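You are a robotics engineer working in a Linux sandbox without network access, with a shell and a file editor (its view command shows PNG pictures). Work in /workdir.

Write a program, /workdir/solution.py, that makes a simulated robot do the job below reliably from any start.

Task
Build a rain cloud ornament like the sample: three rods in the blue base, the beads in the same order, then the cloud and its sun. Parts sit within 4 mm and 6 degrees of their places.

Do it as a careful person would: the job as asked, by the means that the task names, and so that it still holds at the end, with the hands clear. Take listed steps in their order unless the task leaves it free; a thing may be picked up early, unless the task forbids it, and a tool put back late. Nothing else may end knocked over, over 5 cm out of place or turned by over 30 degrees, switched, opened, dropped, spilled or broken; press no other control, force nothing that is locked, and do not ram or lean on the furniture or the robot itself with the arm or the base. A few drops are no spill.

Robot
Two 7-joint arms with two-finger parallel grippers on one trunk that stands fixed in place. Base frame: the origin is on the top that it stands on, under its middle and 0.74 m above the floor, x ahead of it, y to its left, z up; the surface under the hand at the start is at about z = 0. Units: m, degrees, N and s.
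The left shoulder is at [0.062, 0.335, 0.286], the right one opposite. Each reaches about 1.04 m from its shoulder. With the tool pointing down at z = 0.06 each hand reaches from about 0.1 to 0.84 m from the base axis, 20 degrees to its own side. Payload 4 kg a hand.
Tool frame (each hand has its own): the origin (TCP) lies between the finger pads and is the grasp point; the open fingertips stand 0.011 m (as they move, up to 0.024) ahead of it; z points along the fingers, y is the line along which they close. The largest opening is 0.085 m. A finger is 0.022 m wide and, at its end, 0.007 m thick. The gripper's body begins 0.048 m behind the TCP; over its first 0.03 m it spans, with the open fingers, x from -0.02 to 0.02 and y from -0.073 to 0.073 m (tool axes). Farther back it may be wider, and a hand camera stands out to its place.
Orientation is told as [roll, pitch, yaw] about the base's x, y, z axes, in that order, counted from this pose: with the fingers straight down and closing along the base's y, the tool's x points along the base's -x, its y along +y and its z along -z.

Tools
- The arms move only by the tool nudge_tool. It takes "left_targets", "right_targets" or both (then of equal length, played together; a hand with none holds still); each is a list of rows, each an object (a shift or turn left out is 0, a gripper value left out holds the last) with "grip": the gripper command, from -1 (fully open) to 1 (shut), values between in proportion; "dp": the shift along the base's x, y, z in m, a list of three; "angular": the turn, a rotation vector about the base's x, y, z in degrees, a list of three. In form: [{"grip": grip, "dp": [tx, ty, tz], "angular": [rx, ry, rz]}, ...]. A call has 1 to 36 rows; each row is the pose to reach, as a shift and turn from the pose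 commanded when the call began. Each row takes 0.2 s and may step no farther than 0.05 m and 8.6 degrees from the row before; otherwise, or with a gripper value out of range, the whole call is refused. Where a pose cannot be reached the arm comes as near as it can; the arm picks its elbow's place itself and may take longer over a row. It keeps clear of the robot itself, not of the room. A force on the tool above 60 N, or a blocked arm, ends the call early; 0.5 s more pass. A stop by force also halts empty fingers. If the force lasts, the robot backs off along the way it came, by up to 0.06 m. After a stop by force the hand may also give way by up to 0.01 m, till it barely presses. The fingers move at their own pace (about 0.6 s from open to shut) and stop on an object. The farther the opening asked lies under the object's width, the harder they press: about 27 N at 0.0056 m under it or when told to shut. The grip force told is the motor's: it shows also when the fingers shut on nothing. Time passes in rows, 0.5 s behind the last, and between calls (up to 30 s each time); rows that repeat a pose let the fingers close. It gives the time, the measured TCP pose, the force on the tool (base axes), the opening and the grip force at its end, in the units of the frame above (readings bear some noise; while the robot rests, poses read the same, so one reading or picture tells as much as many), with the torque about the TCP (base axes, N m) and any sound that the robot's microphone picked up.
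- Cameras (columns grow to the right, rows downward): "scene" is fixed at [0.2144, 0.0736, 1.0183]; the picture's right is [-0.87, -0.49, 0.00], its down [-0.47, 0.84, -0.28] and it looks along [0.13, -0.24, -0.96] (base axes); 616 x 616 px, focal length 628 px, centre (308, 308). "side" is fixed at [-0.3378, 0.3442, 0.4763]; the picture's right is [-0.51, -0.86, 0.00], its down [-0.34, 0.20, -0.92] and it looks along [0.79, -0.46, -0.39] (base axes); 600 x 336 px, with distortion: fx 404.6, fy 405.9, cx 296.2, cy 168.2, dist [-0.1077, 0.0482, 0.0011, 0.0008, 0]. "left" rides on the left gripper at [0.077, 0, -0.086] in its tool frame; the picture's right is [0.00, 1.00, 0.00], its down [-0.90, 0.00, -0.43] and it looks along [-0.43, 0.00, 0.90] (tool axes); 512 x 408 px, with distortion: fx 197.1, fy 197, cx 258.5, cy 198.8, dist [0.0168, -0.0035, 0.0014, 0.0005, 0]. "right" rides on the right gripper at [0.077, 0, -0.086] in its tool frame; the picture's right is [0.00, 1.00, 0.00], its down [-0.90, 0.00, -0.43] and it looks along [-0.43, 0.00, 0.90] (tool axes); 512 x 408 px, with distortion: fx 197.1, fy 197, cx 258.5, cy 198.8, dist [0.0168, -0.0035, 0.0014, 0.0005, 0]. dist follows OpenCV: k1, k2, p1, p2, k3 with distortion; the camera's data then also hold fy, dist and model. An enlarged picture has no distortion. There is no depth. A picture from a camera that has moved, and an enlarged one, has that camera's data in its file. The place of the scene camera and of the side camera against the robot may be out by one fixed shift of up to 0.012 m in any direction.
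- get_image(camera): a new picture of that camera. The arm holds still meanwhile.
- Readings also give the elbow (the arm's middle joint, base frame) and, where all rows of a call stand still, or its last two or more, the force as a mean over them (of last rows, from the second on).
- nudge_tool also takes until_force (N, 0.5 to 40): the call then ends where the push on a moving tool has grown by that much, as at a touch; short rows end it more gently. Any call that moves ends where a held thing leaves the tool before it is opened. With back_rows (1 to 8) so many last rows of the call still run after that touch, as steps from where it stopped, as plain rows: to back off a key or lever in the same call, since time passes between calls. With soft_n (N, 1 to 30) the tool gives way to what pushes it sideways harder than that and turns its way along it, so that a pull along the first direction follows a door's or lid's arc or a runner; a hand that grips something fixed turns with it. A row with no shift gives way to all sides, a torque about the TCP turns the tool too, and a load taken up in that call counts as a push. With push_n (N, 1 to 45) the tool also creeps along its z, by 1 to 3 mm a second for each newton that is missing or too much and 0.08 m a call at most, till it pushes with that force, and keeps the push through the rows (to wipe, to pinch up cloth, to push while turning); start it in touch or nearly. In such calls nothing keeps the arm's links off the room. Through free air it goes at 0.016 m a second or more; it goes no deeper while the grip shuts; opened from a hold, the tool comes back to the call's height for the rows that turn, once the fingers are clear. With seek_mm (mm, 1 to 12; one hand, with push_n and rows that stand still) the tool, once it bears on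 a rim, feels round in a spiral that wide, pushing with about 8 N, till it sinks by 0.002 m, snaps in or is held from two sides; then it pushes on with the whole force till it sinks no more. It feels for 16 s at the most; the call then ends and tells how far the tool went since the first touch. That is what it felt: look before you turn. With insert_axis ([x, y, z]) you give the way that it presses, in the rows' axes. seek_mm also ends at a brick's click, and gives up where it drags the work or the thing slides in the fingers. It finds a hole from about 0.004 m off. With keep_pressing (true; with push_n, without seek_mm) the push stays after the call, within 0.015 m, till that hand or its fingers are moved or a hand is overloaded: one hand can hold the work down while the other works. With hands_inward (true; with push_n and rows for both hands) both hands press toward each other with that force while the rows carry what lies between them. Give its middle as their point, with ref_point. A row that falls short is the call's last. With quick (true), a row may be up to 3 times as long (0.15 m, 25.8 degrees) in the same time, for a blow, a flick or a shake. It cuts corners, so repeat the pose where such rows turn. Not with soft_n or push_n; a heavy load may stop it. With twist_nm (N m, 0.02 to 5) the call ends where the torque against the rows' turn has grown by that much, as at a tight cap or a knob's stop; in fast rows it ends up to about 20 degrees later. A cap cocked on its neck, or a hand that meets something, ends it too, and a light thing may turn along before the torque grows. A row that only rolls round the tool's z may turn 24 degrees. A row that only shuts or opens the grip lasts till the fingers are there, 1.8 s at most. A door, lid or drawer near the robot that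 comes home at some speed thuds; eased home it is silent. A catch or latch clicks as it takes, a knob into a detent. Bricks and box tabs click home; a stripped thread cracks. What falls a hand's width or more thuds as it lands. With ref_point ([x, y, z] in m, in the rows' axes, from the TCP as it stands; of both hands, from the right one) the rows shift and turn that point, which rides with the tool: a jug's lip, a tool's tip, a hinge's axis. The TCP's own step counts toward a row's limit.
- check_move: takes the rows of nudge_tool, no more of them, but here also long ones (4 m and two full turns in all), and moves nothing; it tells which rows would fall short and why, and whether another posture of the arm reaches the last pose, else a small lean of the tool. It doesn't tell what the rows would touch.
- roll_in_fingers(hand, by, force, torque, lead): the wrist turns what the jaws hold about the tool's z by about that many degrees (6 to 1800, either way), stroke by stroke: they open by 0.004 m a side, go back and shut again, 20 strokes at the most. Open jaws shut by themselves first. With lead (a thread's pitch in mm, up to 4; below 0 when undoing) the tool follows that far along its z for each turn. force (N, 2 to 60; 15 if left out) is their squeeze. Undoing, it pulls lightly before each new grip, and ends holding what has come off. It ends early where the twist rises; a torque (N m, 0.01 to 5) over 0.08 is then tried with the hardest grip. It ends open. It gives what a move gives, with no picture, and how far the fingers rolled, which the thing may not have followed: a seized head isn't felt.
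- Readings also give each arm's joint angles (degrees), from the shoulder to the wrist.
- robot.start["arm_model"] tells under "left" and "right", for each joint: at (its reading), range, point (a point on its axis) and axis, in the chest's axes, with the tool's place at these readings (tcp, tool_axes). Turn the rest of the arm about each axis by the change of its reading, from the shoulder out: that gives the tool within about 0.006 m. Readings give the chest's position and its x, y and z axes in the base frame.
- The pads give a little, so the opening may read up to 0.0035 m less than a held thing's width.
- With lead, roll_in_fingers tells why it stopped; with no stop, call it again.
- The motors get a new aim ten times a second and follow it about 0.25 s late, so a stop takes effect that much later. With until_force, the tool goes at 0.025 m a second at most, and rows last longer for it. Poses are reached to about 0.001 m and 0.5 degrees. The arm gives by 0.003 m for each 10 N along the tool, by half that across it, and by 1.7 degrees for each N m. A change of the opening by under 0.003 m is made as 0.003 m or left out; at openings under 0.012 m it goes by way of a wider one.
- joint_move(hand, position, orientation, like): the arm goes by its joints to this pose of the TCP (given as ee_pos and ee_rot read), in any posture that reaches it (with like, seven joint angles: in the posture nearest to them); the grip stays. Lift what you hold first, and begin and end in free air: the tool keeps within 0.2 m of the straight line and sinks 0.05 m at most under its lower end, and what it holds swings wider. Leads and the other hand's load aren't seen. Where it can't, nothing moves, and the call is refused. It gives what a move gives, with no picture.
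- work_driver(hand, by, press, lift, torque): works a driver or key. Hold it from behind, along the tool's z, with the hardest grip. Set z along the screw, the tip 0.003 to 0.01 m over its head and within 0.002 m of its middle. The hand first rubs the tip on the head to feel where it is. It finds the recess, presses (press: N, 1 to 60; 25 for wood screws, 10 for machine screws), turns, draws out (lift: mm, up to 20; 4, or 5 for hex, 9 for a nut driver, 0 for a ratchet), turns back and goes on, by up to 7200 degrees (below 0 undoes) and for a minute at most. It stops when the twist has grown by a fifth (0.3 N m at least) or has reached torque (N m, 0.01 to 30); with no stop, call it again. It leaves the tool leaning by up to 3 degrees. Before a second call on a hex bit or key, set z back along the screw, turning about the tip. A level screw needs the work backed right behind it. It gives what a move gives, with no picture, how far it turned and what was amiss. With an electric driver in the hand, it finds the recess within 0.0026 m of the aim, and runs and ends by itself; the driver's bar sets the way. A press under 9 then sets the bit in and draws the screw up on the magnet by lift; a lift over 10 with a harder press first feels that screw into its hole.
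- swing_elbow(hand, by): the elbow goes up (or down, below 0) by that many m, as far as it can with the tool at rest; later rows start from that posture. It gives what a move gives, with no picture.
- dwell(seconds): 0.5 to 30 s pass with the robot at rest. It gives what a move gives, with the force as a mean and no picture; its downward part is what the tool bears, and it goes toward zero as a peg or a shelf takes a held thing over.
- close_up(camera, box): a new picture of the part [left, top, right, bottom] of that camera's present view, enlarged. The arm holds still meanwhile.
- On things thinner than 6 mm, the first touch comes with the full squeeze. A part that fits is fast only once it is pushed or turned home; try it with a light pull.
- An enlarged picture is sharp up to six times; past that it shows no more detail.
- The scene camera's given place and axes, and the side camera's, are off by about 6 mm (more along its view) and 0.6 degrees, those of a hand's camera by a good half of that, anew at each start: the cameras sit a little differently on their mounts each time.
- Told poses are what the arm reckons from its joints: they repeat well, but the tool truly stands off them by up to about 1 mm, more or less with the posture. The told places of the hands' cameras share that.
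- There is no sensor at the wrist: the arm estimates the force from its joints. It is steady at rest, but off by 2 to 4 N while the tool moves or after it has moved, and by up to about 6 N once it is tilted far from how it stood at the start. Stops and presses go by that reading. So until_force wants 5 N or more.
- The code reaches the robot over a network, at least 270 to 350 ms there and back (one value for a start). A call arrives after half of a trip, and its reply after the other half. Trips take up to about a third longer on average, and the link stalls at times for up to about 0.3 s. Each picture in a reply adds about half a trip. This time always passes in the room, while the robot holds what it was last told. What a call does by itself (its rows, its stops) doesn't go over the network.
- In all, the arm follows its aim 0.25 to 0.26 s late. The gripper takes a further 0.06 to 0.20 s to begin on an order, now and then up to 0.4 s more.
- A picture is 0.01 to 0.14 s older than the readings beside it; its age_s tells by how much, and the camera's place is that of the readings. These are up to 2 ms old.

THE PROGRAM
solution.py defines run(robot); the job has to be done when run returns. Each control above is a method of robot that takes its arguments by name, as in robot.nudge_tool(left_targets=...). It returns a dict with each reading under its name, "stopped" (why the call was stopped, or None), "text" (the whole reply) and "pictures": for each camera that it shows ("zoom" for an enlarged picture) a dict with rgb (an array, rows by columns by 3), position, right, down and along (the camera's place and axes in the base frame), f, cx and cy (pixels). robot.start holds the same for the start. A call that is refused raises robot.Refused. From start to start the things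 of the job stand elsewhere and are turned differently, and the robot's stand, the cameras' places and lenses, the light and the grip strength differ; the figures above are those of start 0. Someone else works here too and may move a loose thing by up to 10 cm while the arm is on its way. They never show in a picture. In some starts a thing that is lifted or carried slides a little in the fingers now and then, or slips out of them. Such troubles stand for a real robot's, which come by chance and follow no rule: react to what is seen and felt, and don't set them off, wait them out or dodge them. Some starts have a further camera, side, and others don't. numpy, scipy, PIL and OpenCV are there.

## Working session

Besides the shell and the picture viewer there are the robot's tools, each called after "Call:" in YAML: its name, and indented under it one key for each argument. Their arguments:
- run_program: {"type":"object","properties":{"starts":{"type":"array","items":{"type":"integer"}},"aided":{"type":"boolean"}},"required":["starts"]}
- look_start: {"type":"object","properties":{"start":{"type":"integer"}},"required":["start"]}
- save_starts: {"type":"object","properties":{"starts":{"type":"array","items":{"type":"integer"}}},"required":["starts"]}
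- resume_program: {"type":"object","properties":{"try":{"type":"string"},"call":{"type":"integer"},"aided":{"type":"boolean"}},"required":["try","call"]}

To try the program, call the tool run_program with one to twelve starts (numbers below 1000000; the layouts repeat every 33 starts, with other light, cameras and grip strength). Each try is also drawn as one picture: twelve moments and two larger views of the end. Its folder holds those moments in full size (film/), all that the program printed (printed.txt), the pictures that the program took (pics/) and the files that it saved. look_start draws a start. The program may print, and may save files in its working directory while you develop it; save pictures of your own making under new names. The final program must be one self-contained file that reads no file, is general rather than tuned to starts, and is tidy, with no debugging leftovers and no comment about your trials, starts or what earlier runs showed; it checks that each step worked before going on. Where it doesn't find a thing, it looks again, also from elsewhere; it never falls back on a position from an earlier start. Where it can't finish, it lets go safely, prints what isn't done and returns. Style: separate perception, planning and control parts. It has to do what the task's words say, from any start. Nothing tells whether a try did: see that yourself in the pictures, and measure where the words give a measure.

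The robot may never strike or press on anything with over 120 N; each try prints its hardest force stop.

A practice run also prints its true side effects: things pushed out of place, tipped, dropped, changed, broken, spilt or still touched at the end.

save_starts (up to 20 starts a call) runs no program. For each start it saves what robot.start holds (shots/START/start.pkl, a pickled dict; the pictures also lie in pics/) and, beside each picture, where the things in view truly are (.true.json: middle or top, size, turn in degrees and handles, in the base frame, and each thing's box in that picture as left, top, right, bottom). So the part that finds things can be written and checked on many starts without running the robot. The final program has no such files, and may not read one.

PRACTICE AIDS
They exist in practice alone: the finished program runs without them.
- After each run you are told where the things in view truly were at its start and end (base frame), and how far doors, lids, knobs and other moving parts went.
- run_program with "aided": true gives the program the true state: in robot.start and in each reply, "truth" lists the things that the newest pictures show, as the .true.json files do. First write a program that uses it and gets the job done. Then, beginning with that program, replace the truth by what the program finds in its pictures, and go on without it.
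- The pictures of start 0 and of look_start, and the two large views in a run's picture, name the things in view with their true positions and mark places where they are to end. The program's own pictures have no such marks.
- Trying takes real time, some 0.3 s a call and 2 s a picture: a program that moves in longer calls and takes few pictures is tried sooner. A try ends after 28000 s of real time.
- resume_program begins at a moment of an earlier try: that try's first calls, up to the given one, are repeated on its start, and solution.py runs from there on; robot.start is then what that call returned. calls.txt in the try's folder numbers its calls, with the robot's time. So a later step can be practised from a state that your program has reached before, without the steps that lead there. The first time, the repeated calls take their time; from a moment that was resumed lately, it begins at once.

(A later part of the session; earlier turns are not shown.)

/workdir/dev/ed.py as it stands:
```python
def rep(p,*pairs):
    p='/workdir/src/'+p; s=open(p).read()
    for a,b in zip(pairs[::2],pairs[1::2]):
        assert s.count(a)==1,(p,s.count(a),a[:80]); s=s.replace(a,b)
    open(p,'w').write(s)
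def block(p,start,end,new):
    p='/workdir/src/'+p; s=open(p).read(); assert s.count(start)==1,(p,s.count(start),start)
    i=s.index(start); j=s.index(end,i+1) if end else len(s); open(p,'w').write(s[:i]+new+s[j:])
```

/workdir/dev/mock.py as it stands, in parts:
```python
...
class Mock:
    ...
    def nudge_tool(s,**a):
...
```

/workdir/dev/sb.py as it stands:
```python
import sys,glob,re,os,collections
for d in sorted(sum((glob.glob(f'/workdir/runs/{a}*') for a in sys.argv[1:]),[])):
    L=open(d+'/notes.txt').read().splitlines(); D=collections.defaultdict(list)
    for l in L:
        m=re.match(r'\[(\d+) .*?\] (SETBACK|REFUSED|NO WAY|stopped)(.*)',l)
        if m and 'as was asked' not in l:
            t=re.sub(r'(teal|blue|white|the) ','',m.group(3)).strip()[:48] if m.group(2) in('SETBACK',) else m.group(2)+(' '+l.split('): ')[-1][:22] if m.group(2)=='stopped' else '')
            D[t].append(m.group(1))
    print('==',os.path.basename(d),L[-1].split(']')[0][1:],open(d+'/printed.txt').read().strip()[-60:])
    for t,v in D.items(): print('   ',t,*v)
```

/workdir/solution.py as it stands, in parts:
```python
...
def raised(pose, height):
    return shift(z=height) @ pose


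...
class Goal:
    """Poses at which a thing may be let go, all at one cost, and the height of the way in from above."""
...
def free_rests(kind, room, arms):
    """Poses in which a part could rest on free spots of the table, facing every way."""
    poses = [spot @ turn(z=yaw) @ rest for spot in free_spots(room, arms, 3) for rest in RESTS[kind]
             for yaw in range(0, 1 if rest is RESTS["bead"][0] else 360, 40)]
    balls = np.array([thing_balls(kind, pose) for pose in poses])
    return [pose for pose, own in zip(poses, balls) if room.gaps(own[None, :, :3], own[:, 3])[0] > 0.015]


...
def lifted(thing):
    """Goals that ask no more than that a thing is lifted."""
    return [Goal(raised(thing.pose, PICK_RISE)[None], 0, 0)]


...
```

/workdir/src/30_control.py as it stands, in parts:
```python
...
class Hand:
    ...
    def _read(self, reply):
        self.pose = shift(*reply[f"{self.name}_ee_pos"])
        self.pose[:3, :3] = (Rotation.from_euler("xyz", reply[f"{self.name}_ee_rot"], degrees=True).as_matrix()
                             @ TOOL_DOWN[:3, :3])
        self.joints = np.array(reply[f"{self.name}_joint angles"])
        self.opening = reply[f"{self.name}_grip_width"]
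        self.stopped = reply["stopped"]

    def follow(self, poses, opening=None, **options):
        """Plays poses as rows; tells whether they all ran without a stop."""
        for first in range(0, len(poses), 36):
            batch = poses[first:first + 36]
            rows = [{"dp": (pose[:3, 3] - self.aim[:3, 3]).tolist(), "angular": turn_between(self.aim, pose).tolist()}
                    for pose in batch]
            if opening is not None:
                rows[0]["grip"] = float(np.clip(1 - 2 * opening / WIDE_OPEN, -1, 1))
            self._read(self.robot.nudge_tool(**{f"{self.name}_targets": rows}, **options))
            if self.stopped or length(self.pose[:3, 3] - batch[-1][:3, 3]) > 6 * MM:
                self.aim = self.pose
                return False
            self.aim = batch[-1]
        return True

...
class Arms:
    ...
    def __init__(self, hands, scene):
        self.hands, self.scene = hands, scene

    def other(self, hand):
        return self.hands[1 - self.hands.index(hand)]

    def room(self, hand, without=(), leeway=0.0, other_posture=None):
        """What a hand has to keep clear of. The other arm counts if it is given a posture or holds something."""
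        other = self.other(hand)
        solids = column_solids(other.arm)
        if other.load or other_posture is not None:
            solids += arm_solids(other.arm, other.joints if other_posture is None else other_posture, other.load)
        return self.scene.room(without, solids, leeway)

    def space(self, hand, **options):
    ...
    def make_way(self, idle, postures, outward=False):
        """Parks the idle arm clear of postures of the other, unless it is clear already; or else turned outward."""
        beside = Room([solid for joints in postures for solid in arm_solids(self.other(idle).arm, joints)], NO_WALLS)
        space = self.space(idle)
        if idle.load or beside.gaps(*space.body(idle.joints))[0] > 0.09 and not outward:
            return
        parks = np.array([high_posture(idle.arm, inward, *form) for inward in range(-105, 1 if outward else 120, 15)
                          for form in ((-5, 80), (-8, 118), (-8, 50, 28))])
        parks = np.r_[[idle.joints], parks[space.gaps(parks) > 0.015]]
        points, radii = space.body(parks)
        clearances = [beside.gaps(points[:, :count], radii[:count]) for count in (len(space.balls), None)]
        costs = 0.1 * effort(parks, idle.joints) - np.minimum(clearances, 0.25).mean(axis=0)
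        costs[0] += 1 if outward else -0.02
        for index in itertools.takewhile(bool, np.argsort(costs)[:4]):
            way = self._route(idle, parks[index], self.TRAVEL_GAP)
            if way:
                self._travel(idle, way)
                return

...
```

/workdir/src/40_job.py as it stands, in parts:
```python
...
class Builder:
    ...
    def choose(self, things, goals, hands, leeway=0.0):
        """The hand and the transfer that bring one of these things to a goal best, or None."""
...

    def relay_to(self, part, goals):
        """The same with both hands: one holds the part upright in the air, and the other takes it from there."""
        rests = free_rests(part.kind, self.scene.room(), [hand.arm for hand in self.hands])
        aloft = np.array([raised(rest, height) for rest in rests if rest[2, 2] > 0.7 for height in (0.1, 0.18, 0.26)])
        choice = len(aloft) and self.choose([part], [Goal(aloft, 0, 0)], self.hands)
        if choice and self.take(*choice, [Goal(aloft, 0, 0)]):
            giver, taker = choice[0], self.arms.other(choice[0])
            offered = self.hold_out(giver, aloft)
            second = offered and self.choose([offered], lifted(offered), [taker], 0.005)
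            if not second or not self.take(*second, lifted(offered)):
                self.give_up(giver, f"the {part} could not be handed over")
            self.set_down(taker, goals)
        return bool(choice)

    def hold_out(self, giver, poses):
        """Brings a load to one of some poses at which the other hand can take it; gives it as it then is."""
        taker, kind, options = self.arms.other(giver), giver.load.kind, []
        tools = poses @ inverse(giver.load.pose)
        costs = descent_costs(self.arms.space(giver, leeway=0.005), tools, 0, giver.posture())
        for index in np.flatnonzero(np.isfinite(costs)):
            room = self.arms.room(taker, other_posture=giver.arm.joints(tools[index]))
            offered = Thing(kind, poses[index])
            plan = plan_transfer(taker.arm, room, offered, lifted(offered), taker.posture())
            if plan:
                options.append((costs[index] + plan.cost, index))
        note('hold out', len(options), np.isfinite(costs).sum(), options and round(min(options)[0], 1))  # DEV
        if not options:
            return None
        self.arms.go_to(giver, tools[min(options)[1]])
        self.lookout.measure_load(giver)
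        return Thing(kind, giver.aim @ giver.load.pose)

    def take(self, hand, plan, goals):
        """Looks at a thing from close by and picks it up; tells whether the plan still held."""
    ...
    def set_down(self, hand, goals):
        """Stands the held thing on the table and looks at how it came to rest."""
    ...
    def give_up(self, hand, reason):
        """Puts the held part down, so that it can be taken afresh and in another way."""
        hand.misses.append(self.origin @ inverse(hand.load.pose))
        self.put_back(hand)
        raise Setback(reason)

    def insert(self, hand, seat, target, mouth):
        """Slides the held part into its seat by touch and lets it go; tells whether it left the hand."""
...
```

```bash
cd /workdir && grep -h "cloud\|sun\|mouth rod" runs/032_start215/notes.txt | tail -19 | cut -c1-130; for d in runs/03[12]_*; do echo -n "${d##*start} "; grep -h "mouth cloud" $d/notes.txt | tail -1 | sed 's/.*cloud [0-9.]* [0-9]* //' | cut -d']' -f1 | tr '\n' ' ';  grep -h "seated? cloud" $d/notes.txt | tail -1 | sed 's/.*cloud [0-9.]* [0-9]* //'| cut -d']' -f1; done; grep -n "cloud" src/06_models.py; ls runs/032_start215/pics | tail -3
```

```text
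[324 t=542 cpu=42] mouth rod 0.73 34 [ 1.2  0.9 -0. ]
[331 t=554 cpu=42] PLAN cloud right 2.1 slant 0 open 0.031 [ 577.1 -233.1   17.1]
[337 t=569 cpu=42] measure cloud 0.87 159 [-1.2 -0.4 -0.2] z -1.1 lean 0
[337 t=569 cpu=42] PLAN cloud right 1.4 slant 12 open 0.031 [ 575.8 -233.5   16.9]
[340 t=573 cpu=42] measure cloud 0.89 161 [0.5 0.3 1. ] z -0.1 lean 0
[346 t=585 cpu=43] held cloud 0.81 137 [-0.  -0.  -0.5] [ 0.1  0.5 -0.1] w 0.0148
[349 t=586 cpu=43] mouth rod 0.85 39 [-0.6  0.5 -0.   0.4  0.2 -0.   1.4  0.5 -0. ]
[349 t=586 cpu=43] mouth rod 0.86 38 [-0.6  0.5 -0.   0.4  0.2 -0.   1.4  0.5 -0. ]
[349 t=586 cpu=43] mouth rod 0.82 39 [-0.6  0.5 -0.   0.4  0.2 -0.   1.4  0.5 -0. ]
[352 t=595 cpu=43] insert cloud lift 0 depth 15.9 short 0.1 False
[355 t=598 cpu=43] seated? cloud 0.89 157 [0.4 0.1 0.1] [ 0.5 -0.1 -0.3]
[355 t=598 cpu=43] PLAN sun right 1.7 slant 0 open 0.022 [ 465.7 -389.7   51. ]
[360 t=607 cpu=43] measure sun 0.75 112 [-1.1  1.3 -0.4] z 11.5 lean 0
[367 t=622 cpu=43] held sun 0.66 115 [-1.1  0.   1.5] [ 0.3  0.  -0.5] w 0.0061
[370 t=624 cpu=43] mouth cloud 0.85 95 [ 0.9 -0.3 -0. ] [ 0.2 -0.  -0.2]
[373 t=632 cpu=43] insert sun lift 0 depth 15.4 short -1.4 False
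[376 t=634 cpu=43] seated? sun 0.73 133 [ 1.9  0.6 -0.2] [ 0.3  0.6 -0.8]
[379 t=640 cpu=44] seated? cloud 0.81 194 [ 2.6  0.6 -0.5] [ 0.7  0.6 -0.3]
[379 t=640 cpu=44] seated? sun 0.52 232 [ 1.8  0.6 -0.6] [ 0.3  0.5 -0.5]
200 [-0.5 -0.2 -0.3 [ 1.2  0.4 -0.7
201 [-0.3 -0.2 -0.1 [ 0.5  1.5 -0.7
202 [ 0.3  0.9 -0.2 [-0.7 -2.  -0.8
203 [-1.3  0.3 -0.1 [ 0.7 -0.9 -0.1
204 [-0.6  0.8 -0.1 [-0.1  0.1 -0.6
205 [ 0.4 -0.3  0.1 [-0.5 -0.2 -0.5
206 [ 0.5  0.1 -0.1 [ 1.8 -1.  -0.7
207 [-0.8  0.3 -0.2 [-0.  -0.5 -0.5
208 [ 0.7  0.9 -0.  [ 1.3 -1.4 -0.7
209 [-0.4 -0.6  0.  [ 2.   1.3 -0.8
210 [ 0.5 -0.3 -1.1
210 [-0.  -0.  -0.6 [ 0.7 -0.9 -0.4
211 [-0.8 -0.7 -0.2 [ 0.1 -1.4 -0.8
212 [-0.7 -0.8 -0.1 [ 0.2  1.7 -0.6
213 [-0.1 -0.9  0.1 [ 1.3 -1.8 -0.6
214 [ 1.  -0.4 -0.1 [ 1.7  0.9 -0.8
215 [ 0.9 -0.3 -0.  [ 2.6  0.6 -0.5
216 [ 0.5 -0.1 -0.  [ 1.5 -0.5 -0.6
217 [-0.  -0.1  0.1 [ 1.1 -0.1 -0.2
218 [-0.   0.3  0.1 [ 0.7  0.9 -0.8
219 [-1.2  0.1  0.  [ 0.4 -1.1 -0.7
220 [ 0.  -0.2  0.1 [-1.1 -0.5 -0.8
221 [ 0.3 -0.2  0.1 [ 2.  -0.4 -0.6
18:    cloud = plate(np.vstack([arc(55.7, 18.05, 18.05, -90, 90, 19), arc(5.5, 30.4, 20.9, 16, 120, 12),
31:        "cloud": cloud + slot,
37:        "sample": prism(rectangle(-90, 90, -50, 50), 0, 40, 6) + (block + cloud.at(CLOUD_SEAT)).at(BASE_IN_SAMPLE),
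424_zoom.png
427_zoom.json
427_zoom.png
```

```bash
cd /workdir && cat runs/0[23]*/notes.txt | grep -o "SETBACK the .* is not where" | sed 's/blue \|teal \|white //' | sort | uniq -c; python - <<'E'
import sys; sys.path.insert(0,'dev')
from ed import *
rep('30_control.py',
'''        self.hands, self.scene = hands, scene

''','''        self.hands, self.scene = hands, scene
        self.still = None

    @contextlib.contextmanager
    def keeping_still(self, hand):
        """Meanwhile this hand doesn't make way, and the other has to work around it."""
        self.still = hand
        try:
            yield
        finally:
            self.still = None

''',
'if it is given a posture or holds something."""','if it is given a posture or is kept still."""',
'if other.load or other_posture is not None:','if other is self.still or other_posture is not None:',
'if idle.load or beside','if idle is self.still or beside',
'''            self._read(self.robot.nudge_tool(**{f"{self.name}_targets": rows}, **options))
''','''            try:
                self._read(self.robot.nudge_tool(**{f"{self.name}_targets": rows}, **options))
            except self.robot.Refused:
                return False
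''')
block('40_job.py','    def relay_to(','    def hold_out(','''    def relay_to(self, part, goals):
        """Like shift_to, but one hand holds the part upright in the air and the other takes it from there."""
        rests = free_rests(part.kind, self.scene.room(), [hand.arm for hand in self.hands])
        poses = np.array([raised(rest, height) for rest in rests if rest[2, 2] > 0.7 for height in (0.1, 0.18, 0.26)])
        aloft = [Goal(poses, 0, 0)] if len(poses) else []
        first = self.choose([part], aloft, self.hands)
        if first and self.take(*first, aloft):
            giver, taker = first[0], self.arms.other(first[0])
            offered = self.hold_out(giver, poses)
            with self.arms.keeping_still(giver):
                second = offered and self.choose([offered], lifted(offered), [taker], 0.005)
                taken = second and self.take(*second, lifted(offered))
            if not taken:
                self.give_up(giver, f"the {part} could not be handed over")
            self.set_down(taker, goals)
        return bool(first)

''')
E
python dev/monte_flat.py 10 23 4; ./build.sh final; awk 'length>120' solution.py | wc -l; grep -n "note(\|DEV\|pickle\|open(" solution.py; python -m pyflakes solution.py 2>&1 | head -3; python -c "import solution"; cp solution.py /tmp/final_033.py; ./build.sh dev
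```

```text
      1 SETBACK the base is not where
     10 SETBACK the bead is not where
      2 SETBACK the cloud is not where
10 110 19 None picks 3 ['hold out 11 12 3.0']
14 114 38 None picks 3 ['hold out 5 10 7.4', 'NO WAY left [ 79.15  74.71  -0.    73.62  73.54  9', 'NO WAY left [ 79.15  74.71  -0.    73.62  73.54  9', 'NO WAY left [ 79.15  74.71  -0.    73.62  73.54  9']
18 118 22 None picks 3 ['hold out 20 20 5.4']
22 122 20 None picks 3 ['hold out 15 17 4.4']
2277 solution.py
0
308:def in_the_open(eye, points, balls):
371:        return self.frames(points) & in_the_open(eye, place(inverse(self.tool), points), self.screens)
1509:            shares.append((framed & in_the_open(self.camera.mount[:3, 3], place(inverse(pose), points), balls)).mean())
python3.13: No module named pyflakes
2330 solution.py
```

Call:
run_program:
  starts: [222,223,224,225,226,227,228,229,230,231,232]

```text
start 222: the program ran to its end; ended at 593 s after 378 calls; force stops 0; side effects: none; picture: runs/033_start222/film.png
truly, at the start (base frame, m): ornament base middle [0.361, -0.087, 0.015], turned 39.0 degrees; raindrop bead middle [0.259, 0.075, 0.014], turned 142.0 degrees; raindrop bead middle [0.129, 0.116, 0.014], turned -31.0 degrees; raindrop bead middle [0.19, 0.177, 0.014], turned -30.0 degrees; raindrop bead middle [0.252, -0.223, 0.014], turned -97.0 degrees; raindrop bead middle [0.339, -0.242, 0.014], turned -9.0 degrees; raindrop bead middle [0.236, -0.016, 0.026], turned -176.0 degrees; raindrop bead middle [0.432, -0.124, 0.014], turned 130.0 degrees; raindrop bead middle [0.411, -0.238, 0.014], turned 147.0 degrees; raindrop bead middle [0.34, -0.329, 0.014], turned 131.0 degrees; brass rod middle [0.509, -0.25, 0.076], turned -49.0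 degrees; brass rod middle [0.538, -0.284, 0.076], turned -49.0 degrees; brass rod middle [0.568, -0.318, 0.076], turned -49.0 degrees; plywood cloud middle [0.612, -0.402, 0.029], turned -133.0 degrees; plywood sun middle [0.547, -0.362, 0.039], turned -49.0 degrees; rod holder middle [0.507, -0.324, 0.02], turned -49.0 degrees
truly, at the end (base frame, m): ornament base middle [0.361, -0.087, 0.015], turned 39.0 degrees; raindrop bead middle [0.362, -0.087, 0.071], turned 107.0 degrees; raindrop bead middle [0.362, -0.087, 0.098], turned -81.0 degrees; raindrop bead middle [0.361, -0.087, 0.044], turned -51.0 degrees; raindrop bead middle [0.393, -0.061, 0.071], turned -132.0 degrees; raindrop bead middle [0.328, -0.114, 0.044], turned -30.0 degrees; raindrop bead middle [0.329, -0.114, 0.071], turned 99.0 degrees; raindrop bead middle [0.394, -0.06, 0.044], turned 149.0 degrees; raindrop bead middle [0.329, -0.113, 0.098], turned 171.0 degrees; raindrop bead middle [0.394, -0.06, 0.098], turned 105.0 degrees; brass rod middle [0.362, -0.087, 0.072], turned -6.0 degrees; brass rod middle [0.329, -0.113, 0.072], turned -6.0 degrees; brass rod middle [0.394, -0.06, 0.072], turned -6.0 degrees; plywood cloud middle [0.363, -0.086, 0.151], turned 39.0 degrees; plywood sun middle [0.395, -0.06, 0.172], turned 39.0 degrees; bead board middle [0.178, -0.035, 0.01], turned -40.0 degrees
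The ornament is built.

start 223: the program ran to its end; ended at 675 s after 404 calls; force stops 0; side effects: none; picture: runs/033_start223/film.png
truly, at the start (base frame, m): ornament base middle [0.334, -0.117, 0.015], turned -61.0 degrees; raindrop bead middle [0.398, 0.259, 0.014], turned -103.0 degrees; raindrop bead middle [0.427, 0.188, 0.014], turned 114.0 degrees; raindrop bead middle [0.42, 0.006, 0.014], turned -179.0 degrees; raindrop bead middle [0.225, 0.28, 0.014], turned 113.0 degrees; raindrop bead middle [0.188, -0.087, 0.014], turned 161.0 degrees; raindrop bead middle [0.2, -0.155, 0.014], turned 33.0 degrees; raindrop bead middle [0.384, 0.179, 0.014], turned -90.0 degrees; raindrop bead middle [0.236, -0.103, 0.014], turned -172.0 degrees; raindrop bead middle [0.199, 0.219, 0.014], turned -27.0 degrees; brass rod middle [0.287, -0.324, 0.076], turned -105.0 degrees; brass rod middle [0.275, -0.368, 0.076], turned -105.0 degrees; brass rod middle [0.263, -0.411, 0.076], turned -105.0 degrees; plywood cloud middle [0.395, -0.325, 0.029], turned -48.0 degrees; plywood sun middle [0.214, -0.419, 0.039], turned -105.0 degrees; bead board middle [0.267, 0.136, 0.01], turned -83.0 degrees
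truly, at the end (base frame, m): ornament base middle [0.334, -0.117, 0.015], turned -61.0 degrees; raindrop bead middle [0.313, -0.081, 0.044], turned -116.0 degrees; raindrop bead middle [0.314, -0.08, 0.071], turned 60.0 degrees; raindrop bead middle [0.334, -0.117, 0.044], turned 161.0 degrees; raindrop bead middle [0.355, -0.154, 0.071], turned 79.0 degrees; raindrop bead middle [0.334, -0.117, 0.071], turned -168.0 degrees; raindrop bead middle [0.334, -0.117, 0.098], turned 52.0 degrees; raindrop bead middle [0.355, -0.154, 0.044], turned -145.0 degrees; raindrop bead middle [0.314, -0.08, 0.098], turned -148.0 degrees; raindrop bead middle [0.355, -0.153, 0.098], turned -29.0 degrees; brass rod middle [0.334, -0.117, 0.072], turned -76.0 degrees; brass rod middle [0.314, -0.08, 0.072], turned -90.0 degrees; brass rod middle [0.355, -0.154, 0.072], turned -120.0 degrees; plywood cloud middle [0.335, -0.117, 0.151], turned -61.0 degrees; plywood sun middle [0.355, -0.153, 0.172], turned -61.0 degrees; bead board middle [0.267, 0.136, 0.01], turned -83.0 degrees
The ornament is built.

start 224: the program ran to its end; ended at 711 s after 422 calls; force stops 0; side effects: none; picture: runs/033_start224/film.png
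truly, at the start (base frame, m): ornament base middle [0.385, -0.209, 0.015], turned -169.0 degrees; raindrop bead middle [0.34, 0.214, 0.014], turned -130.0 degrees; raindrop bead middle [0.205, 0.166, 0.014], turned 172.0 degrees; raindrop bead middle [0.25, -0.07, 0.026], turned 65.0 degrees; raindrop bead middle [0.426, 0.012, 0.014], turned -89.0 degrees; raindrop bead middle [0.214, -0.118, 0.014], turned -5.0 degrees; raindrop bead middle [0.158, 0.017, 0.026], turned -129.0 degrees; raindrop bead middle [0.355, -0.087, 0.014], turned -91.0 degrees; raindrop bead middle [0.403, -0.065, 0.014], turned -99.0 degrees; raindrop bead middle [0.427, 0.224, 0.014], turned -163.0 degrees; brass rod middle [0.244, -0.229, 0.076], turned -85.0 degrees; brass rod middle [0.248, -0.274, 0.076], turned -85.0 degrees; brass rod middle [0.252, -0.318, 0.076], turned -85.0 degrees; plywood cloud middle [0.46, -0.441, 0.029], turned 84.0 degrees; plywood sun middle [0.209, -0.342, 0.039], turned -85.0 degrees; sample ornament middle [0.632, -0.239, 0.121], turned -101.0 degrees
truly, at the end (base frame, m): ornament base middle [0.385, -0.209, 0.015], turned -169.0 degrees; raindrop bead middle [0.426, -0.201, 0.044], turned -78.0 degrees; raindrop bead middle [0.344, -0.217, 0.044], turned 39.0 degrees; raindrop bead middle [0.344, -0.217, 0.071], turned 138.0 degrees; raindrop bead middle [0.427, -0.201, 0.098], turned -87.0 degrees; raindrop bead middle [0.345, -0.218, 0.098], turned 65.0 degrees; raindrop bead middle [0.427, -0.201, 0.071], turned -77.0 degrees; raindrop bead middle [0.386, -0.21, 0.098], turned -101.0 degrees; raindrop bead middle [0.384, -0.209, 0.044], turned -88.0 degrees; raindrop bead middle [0.385, -0.209, 0.071], turned 150.0 degrees; brass rod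 middle [0.385, -0.209, 0.072], turned -79.0 degrees; plywood cloud middle [0.385, -0.21, 0.151], turned -169.0 degrees; plywood sun middle [0.345, -0.218, 0.172], turned 11.0 degrees; bead board middle [0.221, -0.029, 0.01], turned -91.0 degrees; sample ornament middle [0.632, -0.239, 0.121], turned -101.0 degrees; rod holder middle [0.199, -0.288, 0.02], turned -85.0 degrees
The ornament is built.

start 225: the program ran to its end; ended at 603 s after 371 calls; force stops 0; side effects: none; picture: runs/033_start225/film.png
truly, at the start (base frame, m): ornament base middle [0.368, -0.119, 0.015], turned -123.0 degrees; raindrop bead middle [0.439, 0.204, 0.014], turned -21.0 degrees; raindrop bead middle [0.283, 0.179, 0.014], turned 30.0 degrees; raindrop bead middle [0.23, -0.104, 0.014], turned 106.0 degrees; raindrop bead middle [0.343, 0.212, 0.014], turned -142.0 degrees; raindrop bead middle [0.398, 0.155, 0.026], turned -54.0 degrees; raindrop bead middle [0.264, -0.156, 0.014], turned -29.0 degrees; raindrop bead middle [0.45, 0.066, 0.014], turned -61.0 degrees; raindrop bead middle [0.469, 0.004, 0.014], turned -47.0 degrees; raindrop bead middle [0.222, 0.16, 0.014], turned 29.0 degrees; brass rod middle [0.408, -0.354, 0.076], turned -90.0 degrees; brass rod middle [0.408, -0.399, 0.076], turned -90.0 degrees; brass rod middle [0.408, -0.444, 0.076], turned -90.0 degrees; plywood cloud middle [0.2, -0.298, 0.029], turned -137.0 degrees; plywood sun middle [0.363, -0.463, 0.039], turned -90.0 degrees; rod holder middle [0.358, -0.408, 0.02], turned -90.0 degrees
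truly, at the end (base frame, m): ornament base middle [0.368, -0.119, 0.015], turned -123.0 degrees; raindrop bead middle [0.345, -0.155, 0.098], turned -101.0 degrees; raindrop bead middle [0.391, -0.084, 0.071], turned -22.0 degrees; raindrop bead middle [0.345, -0.155, 0.071], turned 88.0 degrees; raindrop bead middle [0.391, -0.084, 0.098], turned -160.0 degrees; raindrop bead middle [0.368, -0.12, 0.071], turned -85.0 degrees; raindrop bead middle [0.345, -0.154, 0.044], turned -81.0 degrees; raindrop bead middle [0.368, -0.119, 0.098], turned -87.0 degrees; raindrop bead middle [0.368, -0.119, 0.044], turned -85.0 degrees; raindrop bead middle [0.391, -0.084, 0.044], turned 13.0 degrees; brass rod middle [0.368, -0.119, 0.072], turned -93.0 degrees; brass rod middle [0.391, -0.084, 0.072], turned -3.0 degrees; brass rod middle [0.346, -0.155, 0.072], turned -48.0 degrees; plywood cloud middle [0.368, -0.12, 0.151], turned -123.0 degrees; plywood sun middle [0.346, -0.155, 0.172], turned 56.0 degrees; bead board middle [0.335, 0.09, 0.01], turned -90.0 degrees
The ornament is built.

start 226: the program ran to its end; ended at 1095 s after 494 calls; force stops 0; side effects: none; picture: runs/033_start226/film.png
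truly, at the start (base frame, m): ornament base middle [0.295, -0.19, 0.015], turned -90.0 degrees; raindrop bead middle [0.265, -0.024, 0.014], turned -7.0 degrees; raindrop bead middle [0.399, -0.182, 0.014], turned -134.0 degrees; raindrop bead middle [0.208, 0.174, 0.014], turned 26.0 degrees; raindrop bead middle [0.221, -0.136, 0.014], turned -47.0 degrees; raindrop bead middle [0.23, -0.197, 0.014], turned 84.0 degrees; raindrop bead middle [0.385, -0.027, 0.014], turned -161.0 degrees; raindrop bead middle [0.399, 0.133, 0.014], turned 121.0 degrees; raindrop bead middle [0.27, -0.083, 0.014], turned -123.0 degrees; raindrop bead middle [0.067, 0.108, 0.011], turned 87.0 degrees; brass rod middle [0.322, -0.44, 0.076], turned -118.0 degrees; brass rod middle [0.301, -0.48, 0.076], turned -118.0 degrees; brass rod middle [0.279, -0.52, 0.076], turned -118.0 degrees; plywood cloud middle [0.138, -0.15, 0.029], turned -85.0 degrees; plywood sun middle [0.23, -0.516, 0.039], turned -118.0 degrees; sample ornament middle [0.528, -0.298, 0.121], turned -112.0 degrees
truly, at the end (base frame, m): ornament base middle [0.295, -0.19, 0.015], turned -90.0 degrees; raindrop bead middle [0.295, -0.19, 0.071], turned -20.0 degrees; raindrop bead middle [0.295, -0.148, 0.071], turned -150.0 degrees; raindrop bead middle [0.295, -0.19, 0.044], turned 25.0 degrees; raindrop bead middle [0.295, -0.233, 0.071], turned 6.0 degrees; raindrop bead middle [0.295, -0.148, 0.044], turned 158.0 degrees; raindrop bead middle [0.296, -0.19, 0.098], turned -172.0 degrees; raindrop bead middle [0.295, -0.232, 0.044], turned 92.0 degrees; raindrop bead middle [0.295, -0.148, 0.098], turned -112.0 degrees; raindrop bead middle [0.296, -0.233, 0.098], turned -40.0 degrees; brass rod middle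 [0.295, -0.19, 0.072], turned -90.0 degrees; brass rod middle [0.295, -0.148, 0.072], turned 0.0 degrees; brass rod middle [0.296, -0.233, 0.072], turned -58.0 degrees; plywood cloud middle [0.296, -0.192, 0.151], turned -90.0 degrees; plywood sun middle [0.274, -0.289, 0.003], turned 94.0 degrees; rod holder middle [0.252, -0.465, 0.02], turned -118.0 degrees
Not done: sun (the sun is out of the hands' reach)

start 227: the program ran to its end; ended at 669 s after 393 calls; force stops 0; side effects: none; picture: runs/033_start227/film.png
truly, at the start (base frame, m): ornament base middle [0.321, -0.078, 0.015], turned 79.0 degrees; raindrop bead middle [0.062, 0.083, 0.026], turned 40.0 degrees; raindrop bead middle [0.172, -0.046, 0.014], turned 150.0 degrees; raindrop bead middle [0.077, 0.221, 0.014], turned -62.0 degrees; raindrop bead middle [0.041, 0.168, 0.014], turned -64.0 degrees; raindrop bead middle [0.262, 0.04, 0.014], turned -73.0 degrees; raindrop bead middle [0.202, 0.034, 0.014], turned 114.0 degrees; raindrop bead middle [0.146, 0.102, 0.026], turned -148.0 degrees; raindrop bead middle [-0.025, 0.086, 0.014], turned 152.0 degrees; raindrop bead middle [0.219, 0.172, 0.014], turned 13.0 degrees; brass rod middle [0.47, -0.158, 0.076], turned -40.0 degrees; brass rod middle [0.504, -0.187, 0.076], turned -40.0 degrees; brass rod middle [0.538, -0.216, 0.076], turned -40.0 degrees; plywood cloud middle [0.201, -0.24, 0.029], turned -98.0 degrees; plywood sun middle [0.525, -0.263, 0.039], turned -40.0 degrees; rod holder middle [0.479, -0.231, 0.02], turned -40.0 degrees
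truly, at the end (base frame, m): ornament base middle [0.321, -0.078, 0.015], turned 79.0 degrees; raindrop bead middle [0.33, -0.036, 0.098], turned 76.0 degrees; raindrop bead middle [0.329, -0.037, 0.044], turned -164.0 degrees; raindrop bead middle [0.313, -0.119, 0.098], turned -95.0 degrees; raindrop bead middle [0.321, -0.078, 0.044], turned -127.0 degrees; raindrop bead middle [0.313, -0.119, 0.044], turned -129.0 degrees; raindrop bead middle [0.313, -0.12, 0.071], turned 71.0 degrees; raindrop bead middle [0.321, -0.077, 0.098], turned 160.0 degrees; raindrop bead middle [0.33, -0.036, 0.071], turned -173.0 degrees; raindrop bead middle [0.321, -0.078, 0.071], turned -15.0 degrees; brass rod middle [0.321, -0.078, 0.072], turned -42.0 degrees; brass rod middle [0.313, -0.119, 0.072], turned -71.0 degrees; brass rod middle [0.33, -0.036, 0.072], turned -54.0 degrees; plywood cloud middle [0.321, -0.077, 0.151], turned 79.0 degrees; plywood sun middle [0.33, -0.036, 0.172], turned 78.0 degrees; sample ornament middle [0.488, 0.019, 0.121], turned -44.0 degrees
The ornament is built.

start 228: the program ran to its end; ended at 727 s after 413 calls; force stops 0; side effects: none; picture: runs/033_start228/film.png
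truly, at the start (base frame, m): ornament base middle [0.292, -0.141, 0.015], turned -76.0 degrees; raindrop bead middle [0.378, -0.067, 0.014], turned -12.0 degrees; raindrop bead middle [0.355, 0.221, 0.01], turned -29.0 degrees; raindrop bead middle [0.382, 0.224, 0.014], turned -71.0 degrees; raindrop bead middle [0.435, -0.121, 0.014], turned 51.0 degrees; raindrop bead middle [0.39, -0.022, 0.014], turned -177.0 degrees; raindrop bead middle [0.315, 0.216, 0.014], turned -16.0 degrees; raindrop bead middle [0.473, -0.032, 0.014], turned 89.0 degrees; raindrop bead middle [0.47, 0.146, 0.014], turned -128.0 degrees; raindrop bead middle [0.457, 0.061, 0.014], turned 20.0 degrees; brass rod middle [0.248, -0.331, 0.076], turned -73.0 degrees; brass rod middle [0.261, -0.374, 0.076], turned -73.0 degrees; brass rod middle [0.274, -0.417, 0.076], turned -73.0 degrees; plywood cloud middle [0.497, -0.176, 0.029], turned 73.0 degrees; plywood sun middle [0.237, -0.449, 0.039], turned -73.0 degrees; sample ornament middle [0.634, -0.38, 0.121], turned -71.0 degrees
truly, at the end (base frame, m): ornament base middle [0.292, -0.141, 0.015], turned -76.0 degrees; raindrop bead middle [0.303, -0.183, 0.098], turned -39.0 degrees; raindrop bead middle [0.303, -0.182, 0.044], turned 68.0 degrees; raindrop bead middle [0.302, -0.183, 0.071], turned -10.0 degrees; raindrop bead middle [0.292, -0.142, 0.044], turned 31.0 degrees; raindrop bead middle [0.283, -0.1, 0.044], turned 175.0 degrees; raindrop bead middle [0.283, -0.101, 0.071], turned -56.0 degrees; raindrop bead middle [0.293, -0.142, 0.098], turned 73.0 degrees; raindrop bead middle [0.283, -0.101, 0.098], turned -161.0 degrees; raindrop bead middle [0.292, -0.141, 0.071], turned 13.0 degrees; brass rod middle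 [0.293, -0.141, 0.072], turned -61.0 degrees; brass rod middle [0.283, -0.101, 0.072], turned -53.0 degrees; brass rod middle [0.303, -0.183, 0.072], turned -93.0 degrees; plywood cloud middle [0.294, -0.143, 0.151], turned -76.0 degrees; plywood sun middle [0.304, -0.183, 0.172], turned -75.0 degrees; bead board middle [0.24, 0.087, 0.01], turned -83.0 degrees
The ornament is built.

start 229: the program ran to its end; ended at 1225 s after 644 calls; force stops 0; side effects: none; picture: runs/033_start229/film.png
truly, at the start (base frame, m): ornament base middle [0.378, -0.131, 0.015], turned -31.0 degrees; raindrop bead middle [0.124, -0.013, 0.026], turned 82.0 degrees; raindrop bead middle [0.264, 0.09, 0.014], turned -120.0 degrees; raindrop bead middle [0.116, 0.117, 0.014], turned -3.0 degrees; raindrop bead middle [0.245, -0.14, 0.014], turned 49.0 degrees; raindrop bead middle [0.253, -0.065, 0.014], turned 95.0 degrees; raindrop bead middle [0.159, 0.148, 0.014], turned -180.0 degrees; raindrop bead middle [0.511, -0.185, 0.014], turned 119.0 degrees; raindrop bead middle [0.312, 0.013, 0.014], turned -122.0 degrees; raindrop bead middle [0.189, 0.07, 0.026], turned -48.0 degrees; brass rod middle [0.501, -0.244, 0.076], turned -44.0 degrees; brass rod middle [0.534, -0.275, 0.076], turned -44.0 degrees; brass rod middle [0.566, -0.307, 0.076], turned -44.0 degrees; plywood cloud middle [0.284, -0.352, 0.029], turned 90.0 degrees; plywood sun middle [0.549, -0.353, 0.039], turned -44.0 degrees; rod holder middle [0.506, -0.318, 0.02], turned -44.0 degrees
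truly, at the end (base frame, m): ornament base middle [0.378, -0.131, 0.015], turned -31.0 degrees; raindrop bead middle [0.414, -0.153, 0.098], turned 99.0 degrees; raindrop bead middle [0.378, -0.132, 0.098], turned -163.0 degrees; raindrop bead middle [0.341, -0.11, 0.098], turned -94.0 degrees; raindrop bead middle [0.413, -0.153, 0.071], turned 87.0 degrees; raindrop bead middle [0.342, -0.11, 0.044], turned 143.0 degrees; raindrop bead middle [0.342, -0.11, 0.071], turned 79.0 degrees; raindrop bead middle [0.414, -0.153, 0.044], turned 101.0 degrees; raindrop bead middle [0.378, -0.132, 0.044], turned -129.0 degrees; raindrop bead middle [0.378, -0.132, 0.071], turned -123.0 degrees; brass rod middle [0.378, -0.131, 0.072], turned -1.0 degrees; brass rod middle [0.342, -0.11, 0.072], turned -31.0 degrees; brass rod middle [0.414, -0.153, 0.072], turned -31.0 degrees; plywood cloud middle [0.318, -0.052, 0.025], turned 39.0 degrees; plywood sun middle [0.549, -0.353, 0.039], turned -44.0 degrees; bead board middle [0.173, 0.018, 0.01], turned -45.0 degrees
Not done: cloud (no cloud was found), sun

start 230: the program ran to its end; ended at 866 s after 437 calls; force stops 0; side effects: none; picture: runs/033_start230/film.png
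truly, at the start (base frame, m): ornament base middle [0.275, 0.004, 0.015], turned -162.0 degrees; raindrop bead middle [0.172, 0.158, 0.014], turned -157.0 degrees; raindrop bead middle [-0.027, 0.273, 0.014], turned 95.0 degrees; raindrop bead middle [0.032, 0.159, 0.026], turned -79.0 degrees; raindrop bead middle [-0.123, 0.147, 0.014], turned 148.0 degrees; raindrop bead middle [-0.074, 0.218, 0.01], turned 158.0 degrees; raindrop bead middle [0.105, 0.052, 0.014], turned 7.0 degrees; raindrop bead middle [-0.1, 0.224, 0.014], turned 39.0 degrees; raindrop bead middle [0.122, -0.028, 0.014], turned -106.0 degrees; raindrop bead middle [0.156, 0.105, 0.014], turned 37.0 degrees; brass rod middle [0.307, -0.139, 0.076], turned -34.0 degrees; brass rod middle [0.344, -0.165, 0.076], turned -34.0 degrees; brass rod middle [0.381, -0.19, 0.076], turned -34.0 degrees; plywood cloud middle [0.467, -0.124, 0.029], turned 7.0 degrees; plywood sun middle [0.372, -0.238, 0.039], turned -34.0 degrees; sample ornament middle [0.494, 0.082, 0.121], turned -56.0 degrees
truly, at the end (base frame, m): ornament base middle [0.275, 0.004, 0.015], turned -162.0 degrees; raindrop bead middle [0.275, 0.004, 0.071], turned -154.0 degrees; raindrop bead middle [0.235, -0.009, 0.044], turned -37.0 degrees; raindrop bead middle [0.275, 0.004, 0.044], turned -37.0 degrees; raindrop bead middle [0.235, -0.009, 0.071], turned 169.0 degrees; raindrop bead middle [0.236, -0.009, 0.098], turned 98.0 degrees; raindrop bead middle [0.275, 0.004, 0.098], turned -46.0 degrees; raindrop bead middle [0.316, 0.017, 0.071], turned -139.0 degrees; raindrop bead middle [0.315, 0.017, 0.098], turned -58.0 degrees; raindrop bead middle [0.315, 0.017, 0.044], turned 112.0 degrees; brass rod middle [0.235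, -0.009, 0.072], turned -28.0 degrees; brass rod middle [0.315, 0.017, 0.072], turned 3.0 degrees; brass rod middle [0.275, 0.004, 0.072], turned 18.0 degrees; plywood cloud middle [0.274, 0.004, 0.151], turned -162.0 degrees; plywood sun middle [0.235, -0.008, 0.172], turned 18.0 degrees; sample ornament middle [0.494, 0.082, 0.121], turned -56.0 degrees
The ornament is built.

start 231: the program ran to its end; ended at 643 s after 375 calls; force stops 0; side effects: none; picture: runs/033_start231/film.png
truly, at the start (base frame, m): ornament base middle [0.492, -0.104, 0.015], turned 179.0 degrees; raindrop bead middle [0.311, 0.224, 0.014], turned -46.0 degrees; raindrop bead middle [0.472, 0.114, 0.014], turned -140.0 degrees; raindrop bead middle [0.331, -0.09, 0.014], turned -35.0 degrees; raindrop bead middle [0.334, -0.139, 0.014], turned -23.0 degrees; raindrop bead middle [0.337, -0.034, 0.014], turned -111.0 degrees; raindrop bead middle [0.472, -0.021, 0.014], turned 106.0 degrees; raindrop bead middle [0.245, 0.197, 0.014], turned 158.0 degrees; raindrop bead middle [0.189, -0.23, 0.014], turned 30.0 degrees; raindrop bead middle [0.441, 0.066, 0.014], turned 120.0 degrees; brass rod middle [0.396, -0.335, 0.076], turned -108.0 degrees; brass rod middle [0.382, -0.378, 0.076], turned -108.0 degrees; brass rod middle [0.368, -0.421, 0.076], turned -108.0 degrees; plywood cloud middle [0.343, -0.24, 0.029], turned -5.0 degrees; plywood sun middle [0.319, -0.426, 0.039], turned -108.0 degrees; sample ornament middle [0.537, -0.408, 0.121], turned -82.0 degrees
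truly, at the end (base frame, m): ornament base middle [0.492, -0.104, 0.015], turned 179.0 degrees; raindrop bead middle [0.534, -0.104, 0.044], turned -108.0 degrees; raindrop bead middle [0.493, -0.104, 0.098], turned -155.0 degrees; raindrop bead middle [0.492, -0.104, 0.044], turned -68.0 degrees; raindrop bead middle [0.535, -0.104, 0.098], turned -79.0 degrees; raindrop bead middle [0.45, -0.103, 0.098], turned -63.0 degrees; raindrop bead middle [0.45, -0.103, 0.044], turned 99.0 degrees; raindrop bead middle [0.534, -0.104, 0.071], turned 99.0 degrees; raindrop bead middle [0.451, -0.103, 0.071], turned 61.0 degrees; raindrop bead middle [0.492, -0.104, 0.071], turned 101.0 degrees; brass rod middle [0.492, -0.103, 0.072], turned -46.0 degrees; brass rod middle [0.534, -0.104, 0.072], turned -46.0 degrees; brass rod middle [0.45, -0.103, 0.072], turned -61.0 degrees; plywood cloud middle [0.492, -0.103, 0.151], turned 179.0 degrees; plywood sun middle [0.451, -0.103, 0.172], turned -1.0 degrees; rod holder middle [0.331, -0.372, 0.02], turned -108.0 degrees
The ornament is built.

start 232: the program ran to its end; ended at 655 s after 396 calls; force stops 0; side effects: none; picture: runs/033_start232/film.png
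truly, at the start (base frame, m): ornament base middle [0.391, -0.145, 0.015], turned -36.0 degrees; raindrop bead middle [0.245, -0.187, 0.014], turned 167.0 degrees; raindrop bead middle [0.353, -0.025, 0.014], turned 105.0 degrees; raindrop bead middle [0.27, -0.057, 0.014], turned -169.0 degrees; raindrop bead middle [0.184, 0.048, 0.026], turned -94.0 degrees; raindrop bead middle [0.431, -0.07, 0.014], turned 165.0 degrees; raindrop bead middle [0.332, 0.018, 0.014], turned 140.0 degrees; raindrop bead middle [0.18, 0.195, 0.01], turned -145.0 degrees; raindrop bead middle [0.303, -0.24, 0.014], turned -60.0 degrees; raindrop bead middle [0.067, 0.07, 0.014], turned 48.0 degrees; brass rod middle [0.527, -0.28, 0.076], turned -68.0 degrees; brass rod middle [0.544, -0.322, 0.076], turned -68.0 degrees; brass rod middle [0.561, -0.364, 0.076], turned -68.0 degrees; plywood cloud middle [0.616, -0.201, 0.029], turned -79.0 degrees; plywood sun middle [0.527, -0.399, 0.039], turned -68.0 degrees; sample ornament middle [0.636, 0.003, 0.121], turned -36.0 degrees
truly, at the end (base frame, m): ornament base middle [0.391, -0.145, 0.015], turned -36.0 degrees; raindrop bead middle [0.391, -0.145, 0.071], turned 176.0 degrees; raindrop bead middle [0.392, -0.146, 0.098], turned 84.0 degrees; raindrop bead middle [0.357, -0.122, 0.098], turned -146.0 degrees; raindrop bead middle [0.426, -0.169, 0.071], turned -154.0 degrees; raindrop bead middle [0.357, -0.121, 0.044], turned -165.0 degrees; raindrop bead middle [0.357, -0.121, 0.071], turned 144.0 degrees; raindrop bead middle [0.425, -0.17, 0.044], turned -111.0 degrees; raindrop bead middle [0.391, -0.145, 0.044], turned -30.0 degrees; raindrop bead middle [0.426, -0.17, 0.098], turned -30.0 degrees; brass rod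 middle [0.391, -0.146, 0.072], turned -20.0 degrees; brass rod middle [0.357, -0.121, 0.072], turned -36.0 degrees; brass rod middle [0.426, -0.17, 0.072], turned -51.0 degrees; plywood cloud middle [0.392, -0.146, 0.151], turned -35.0 degrees; plywood sun middle [0.426, -0.17, 0.172], turned -35.0 degrees; rod holder middle [0.501, -0.35, 0.02], turned -68.0 degrees
The ornament is built.
```

```bash
cd /workdir; python dev/sb.py 033
```

```text
== 033_start222 376 t=590 cpu=36 The ornament is built.
== 033_start223 402 t=672 cpu=42 The ornament is built.
    no bead was found 258
    bead is not where it was 297
    fingers did not close on bead 306
== 033_start224 420 t=707 cpu=43 The ornament is built.
    fingers did not close on bead 291
    stopped the held thing left th 307
    left arm did not get through 307
    REFUSED 404
== 033_start225 369 t=599 cpu=33 The ornament is built.
== 033_start226 491 t=1060 cpu=726 Not done: sun (the sun is out of the hands' reach)
    stopped the held thing left th 375
    right arm did not get through 375
    sun is out of hands' reach 403 414 424 435 446 457 469 480 491
== 033_start227 391 t=665 cpu=34 The ornament is built.
    stopped the held thing left th 108
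    rod did not come along 108
== 033_start228 411 t=723 cpu=68 The ornament is built.
    REFUSED 278
    stopped the held thing left th 310
    right arm did not get through 310
== 033_start229 642 t=1218 cpu=365 Not done: cloud (no cloud was found), sun
    cloud did not come along 340
    stopped the held thing left th 341 373
    cloud is not seen in its place 377
    cloud is out of hands' reach 440
== 033_start230 435 t=862 cpu=93 The ornament is built.
    bead is not where it was 145
    stopped the held thing left th 337
    left arm did not get through 337
== 033_start231 373 t=639 cpu=35 The ornament is built.
    bead is not where it was 255
== 033_start232 394 t=652 cpu=63 The ornament is built.
    REFUSED 389
```

```bash
cd /workdir && ls && wc -l src/* && ls -d */033_start2* 2>/dev/null; cat dev/log.sh; cat dev/why.py; cat build.sh
```

```text
__pycache__
build.sh
dev
pics
runs
shots
solution.py
src
start0
view
   154 src/00_head.py
    87 src/05_shapes.py
    46 src/06_models.py
   237 src/10_fit.py
   342 src/12_scene.py
   526 src/20_planning.py
   232 src/30_control.py
   673 src/40_job.py
  2297 total
runs/033_start222
runs/033_start223
runs/033_start224
runs/033_start225
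runs/033_start226
runs/033_start227
runs/033_start228
runs/033_start229
runs/033_start230
runs/033_start231
runs/033_start232
#!/bin/bash
grep -v "  near\|  bead\|scan \|as was asked${4:+\\|$4}" /workdir/runs/$1/notes.txt | awk -F'[][ ]' -v a=$2 -v b=$3 '$2>=a && $2<=b' | sed 's/ t=[0-9]* cpu=[0-9]*//' | cut -c1-120
import sys; sys.path.insert(0,'dev')
from mock import *
def at(run,i):
    c=calls(run); st,_,op=logged(run); sc=[n['scene'] for n in c[i]['notes'] if 'scene' in n][0]
    return builder(st,[S.Thing(*t) for t in sc],op)
def why(b,thing,goals):
    for h in b.hands:
        room=b.arms.room(h,[thing])
        for hold in S.holds(thing):
            tools=thing.pose@S.likenesses(thing.kind)@S.inverse(hold.pose); sp=S.Space(h.arm,S.hand_balls(hold.width+.009),room)
            j=h.arm.joints(tools); ok=h.arm.slack(j)>0; g=sp.gaps(j); g2=sp.behind_fingers().gaps(j)
            c=S.descent_costs(sp,tools,S.PICK_RISE,h.posture())
            print(h.name,round(hold.cost,1),'slant',round(S.angle_between(tools[0][:3,2],-S.UP)),'ik',ok.sum(),'gap',(g[ok].max()*1000).round(1) if ok.any() else None,'roomy',(g2[ok].max()*1000).round(1) if ok.any() else None,'pick',c.min().round(1),'put',round(S.plan_put(h.arm,room,hold.pose,hold.width,goals,h.posture())[0],1))
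#!/bin/bash
# build.sh dev [extra files] | final
cd /workdir
if [ "$1" = final ]; then cat src/*.py | grep -v '# DEV$' > solution.py
else shift; cat src/*.py "$@" dev/wrap.py > solution.py; fi
python -m py_compile solution.py && (python -m pyflakes solution.py 2>/dev/null; wc -l solution.py)
```

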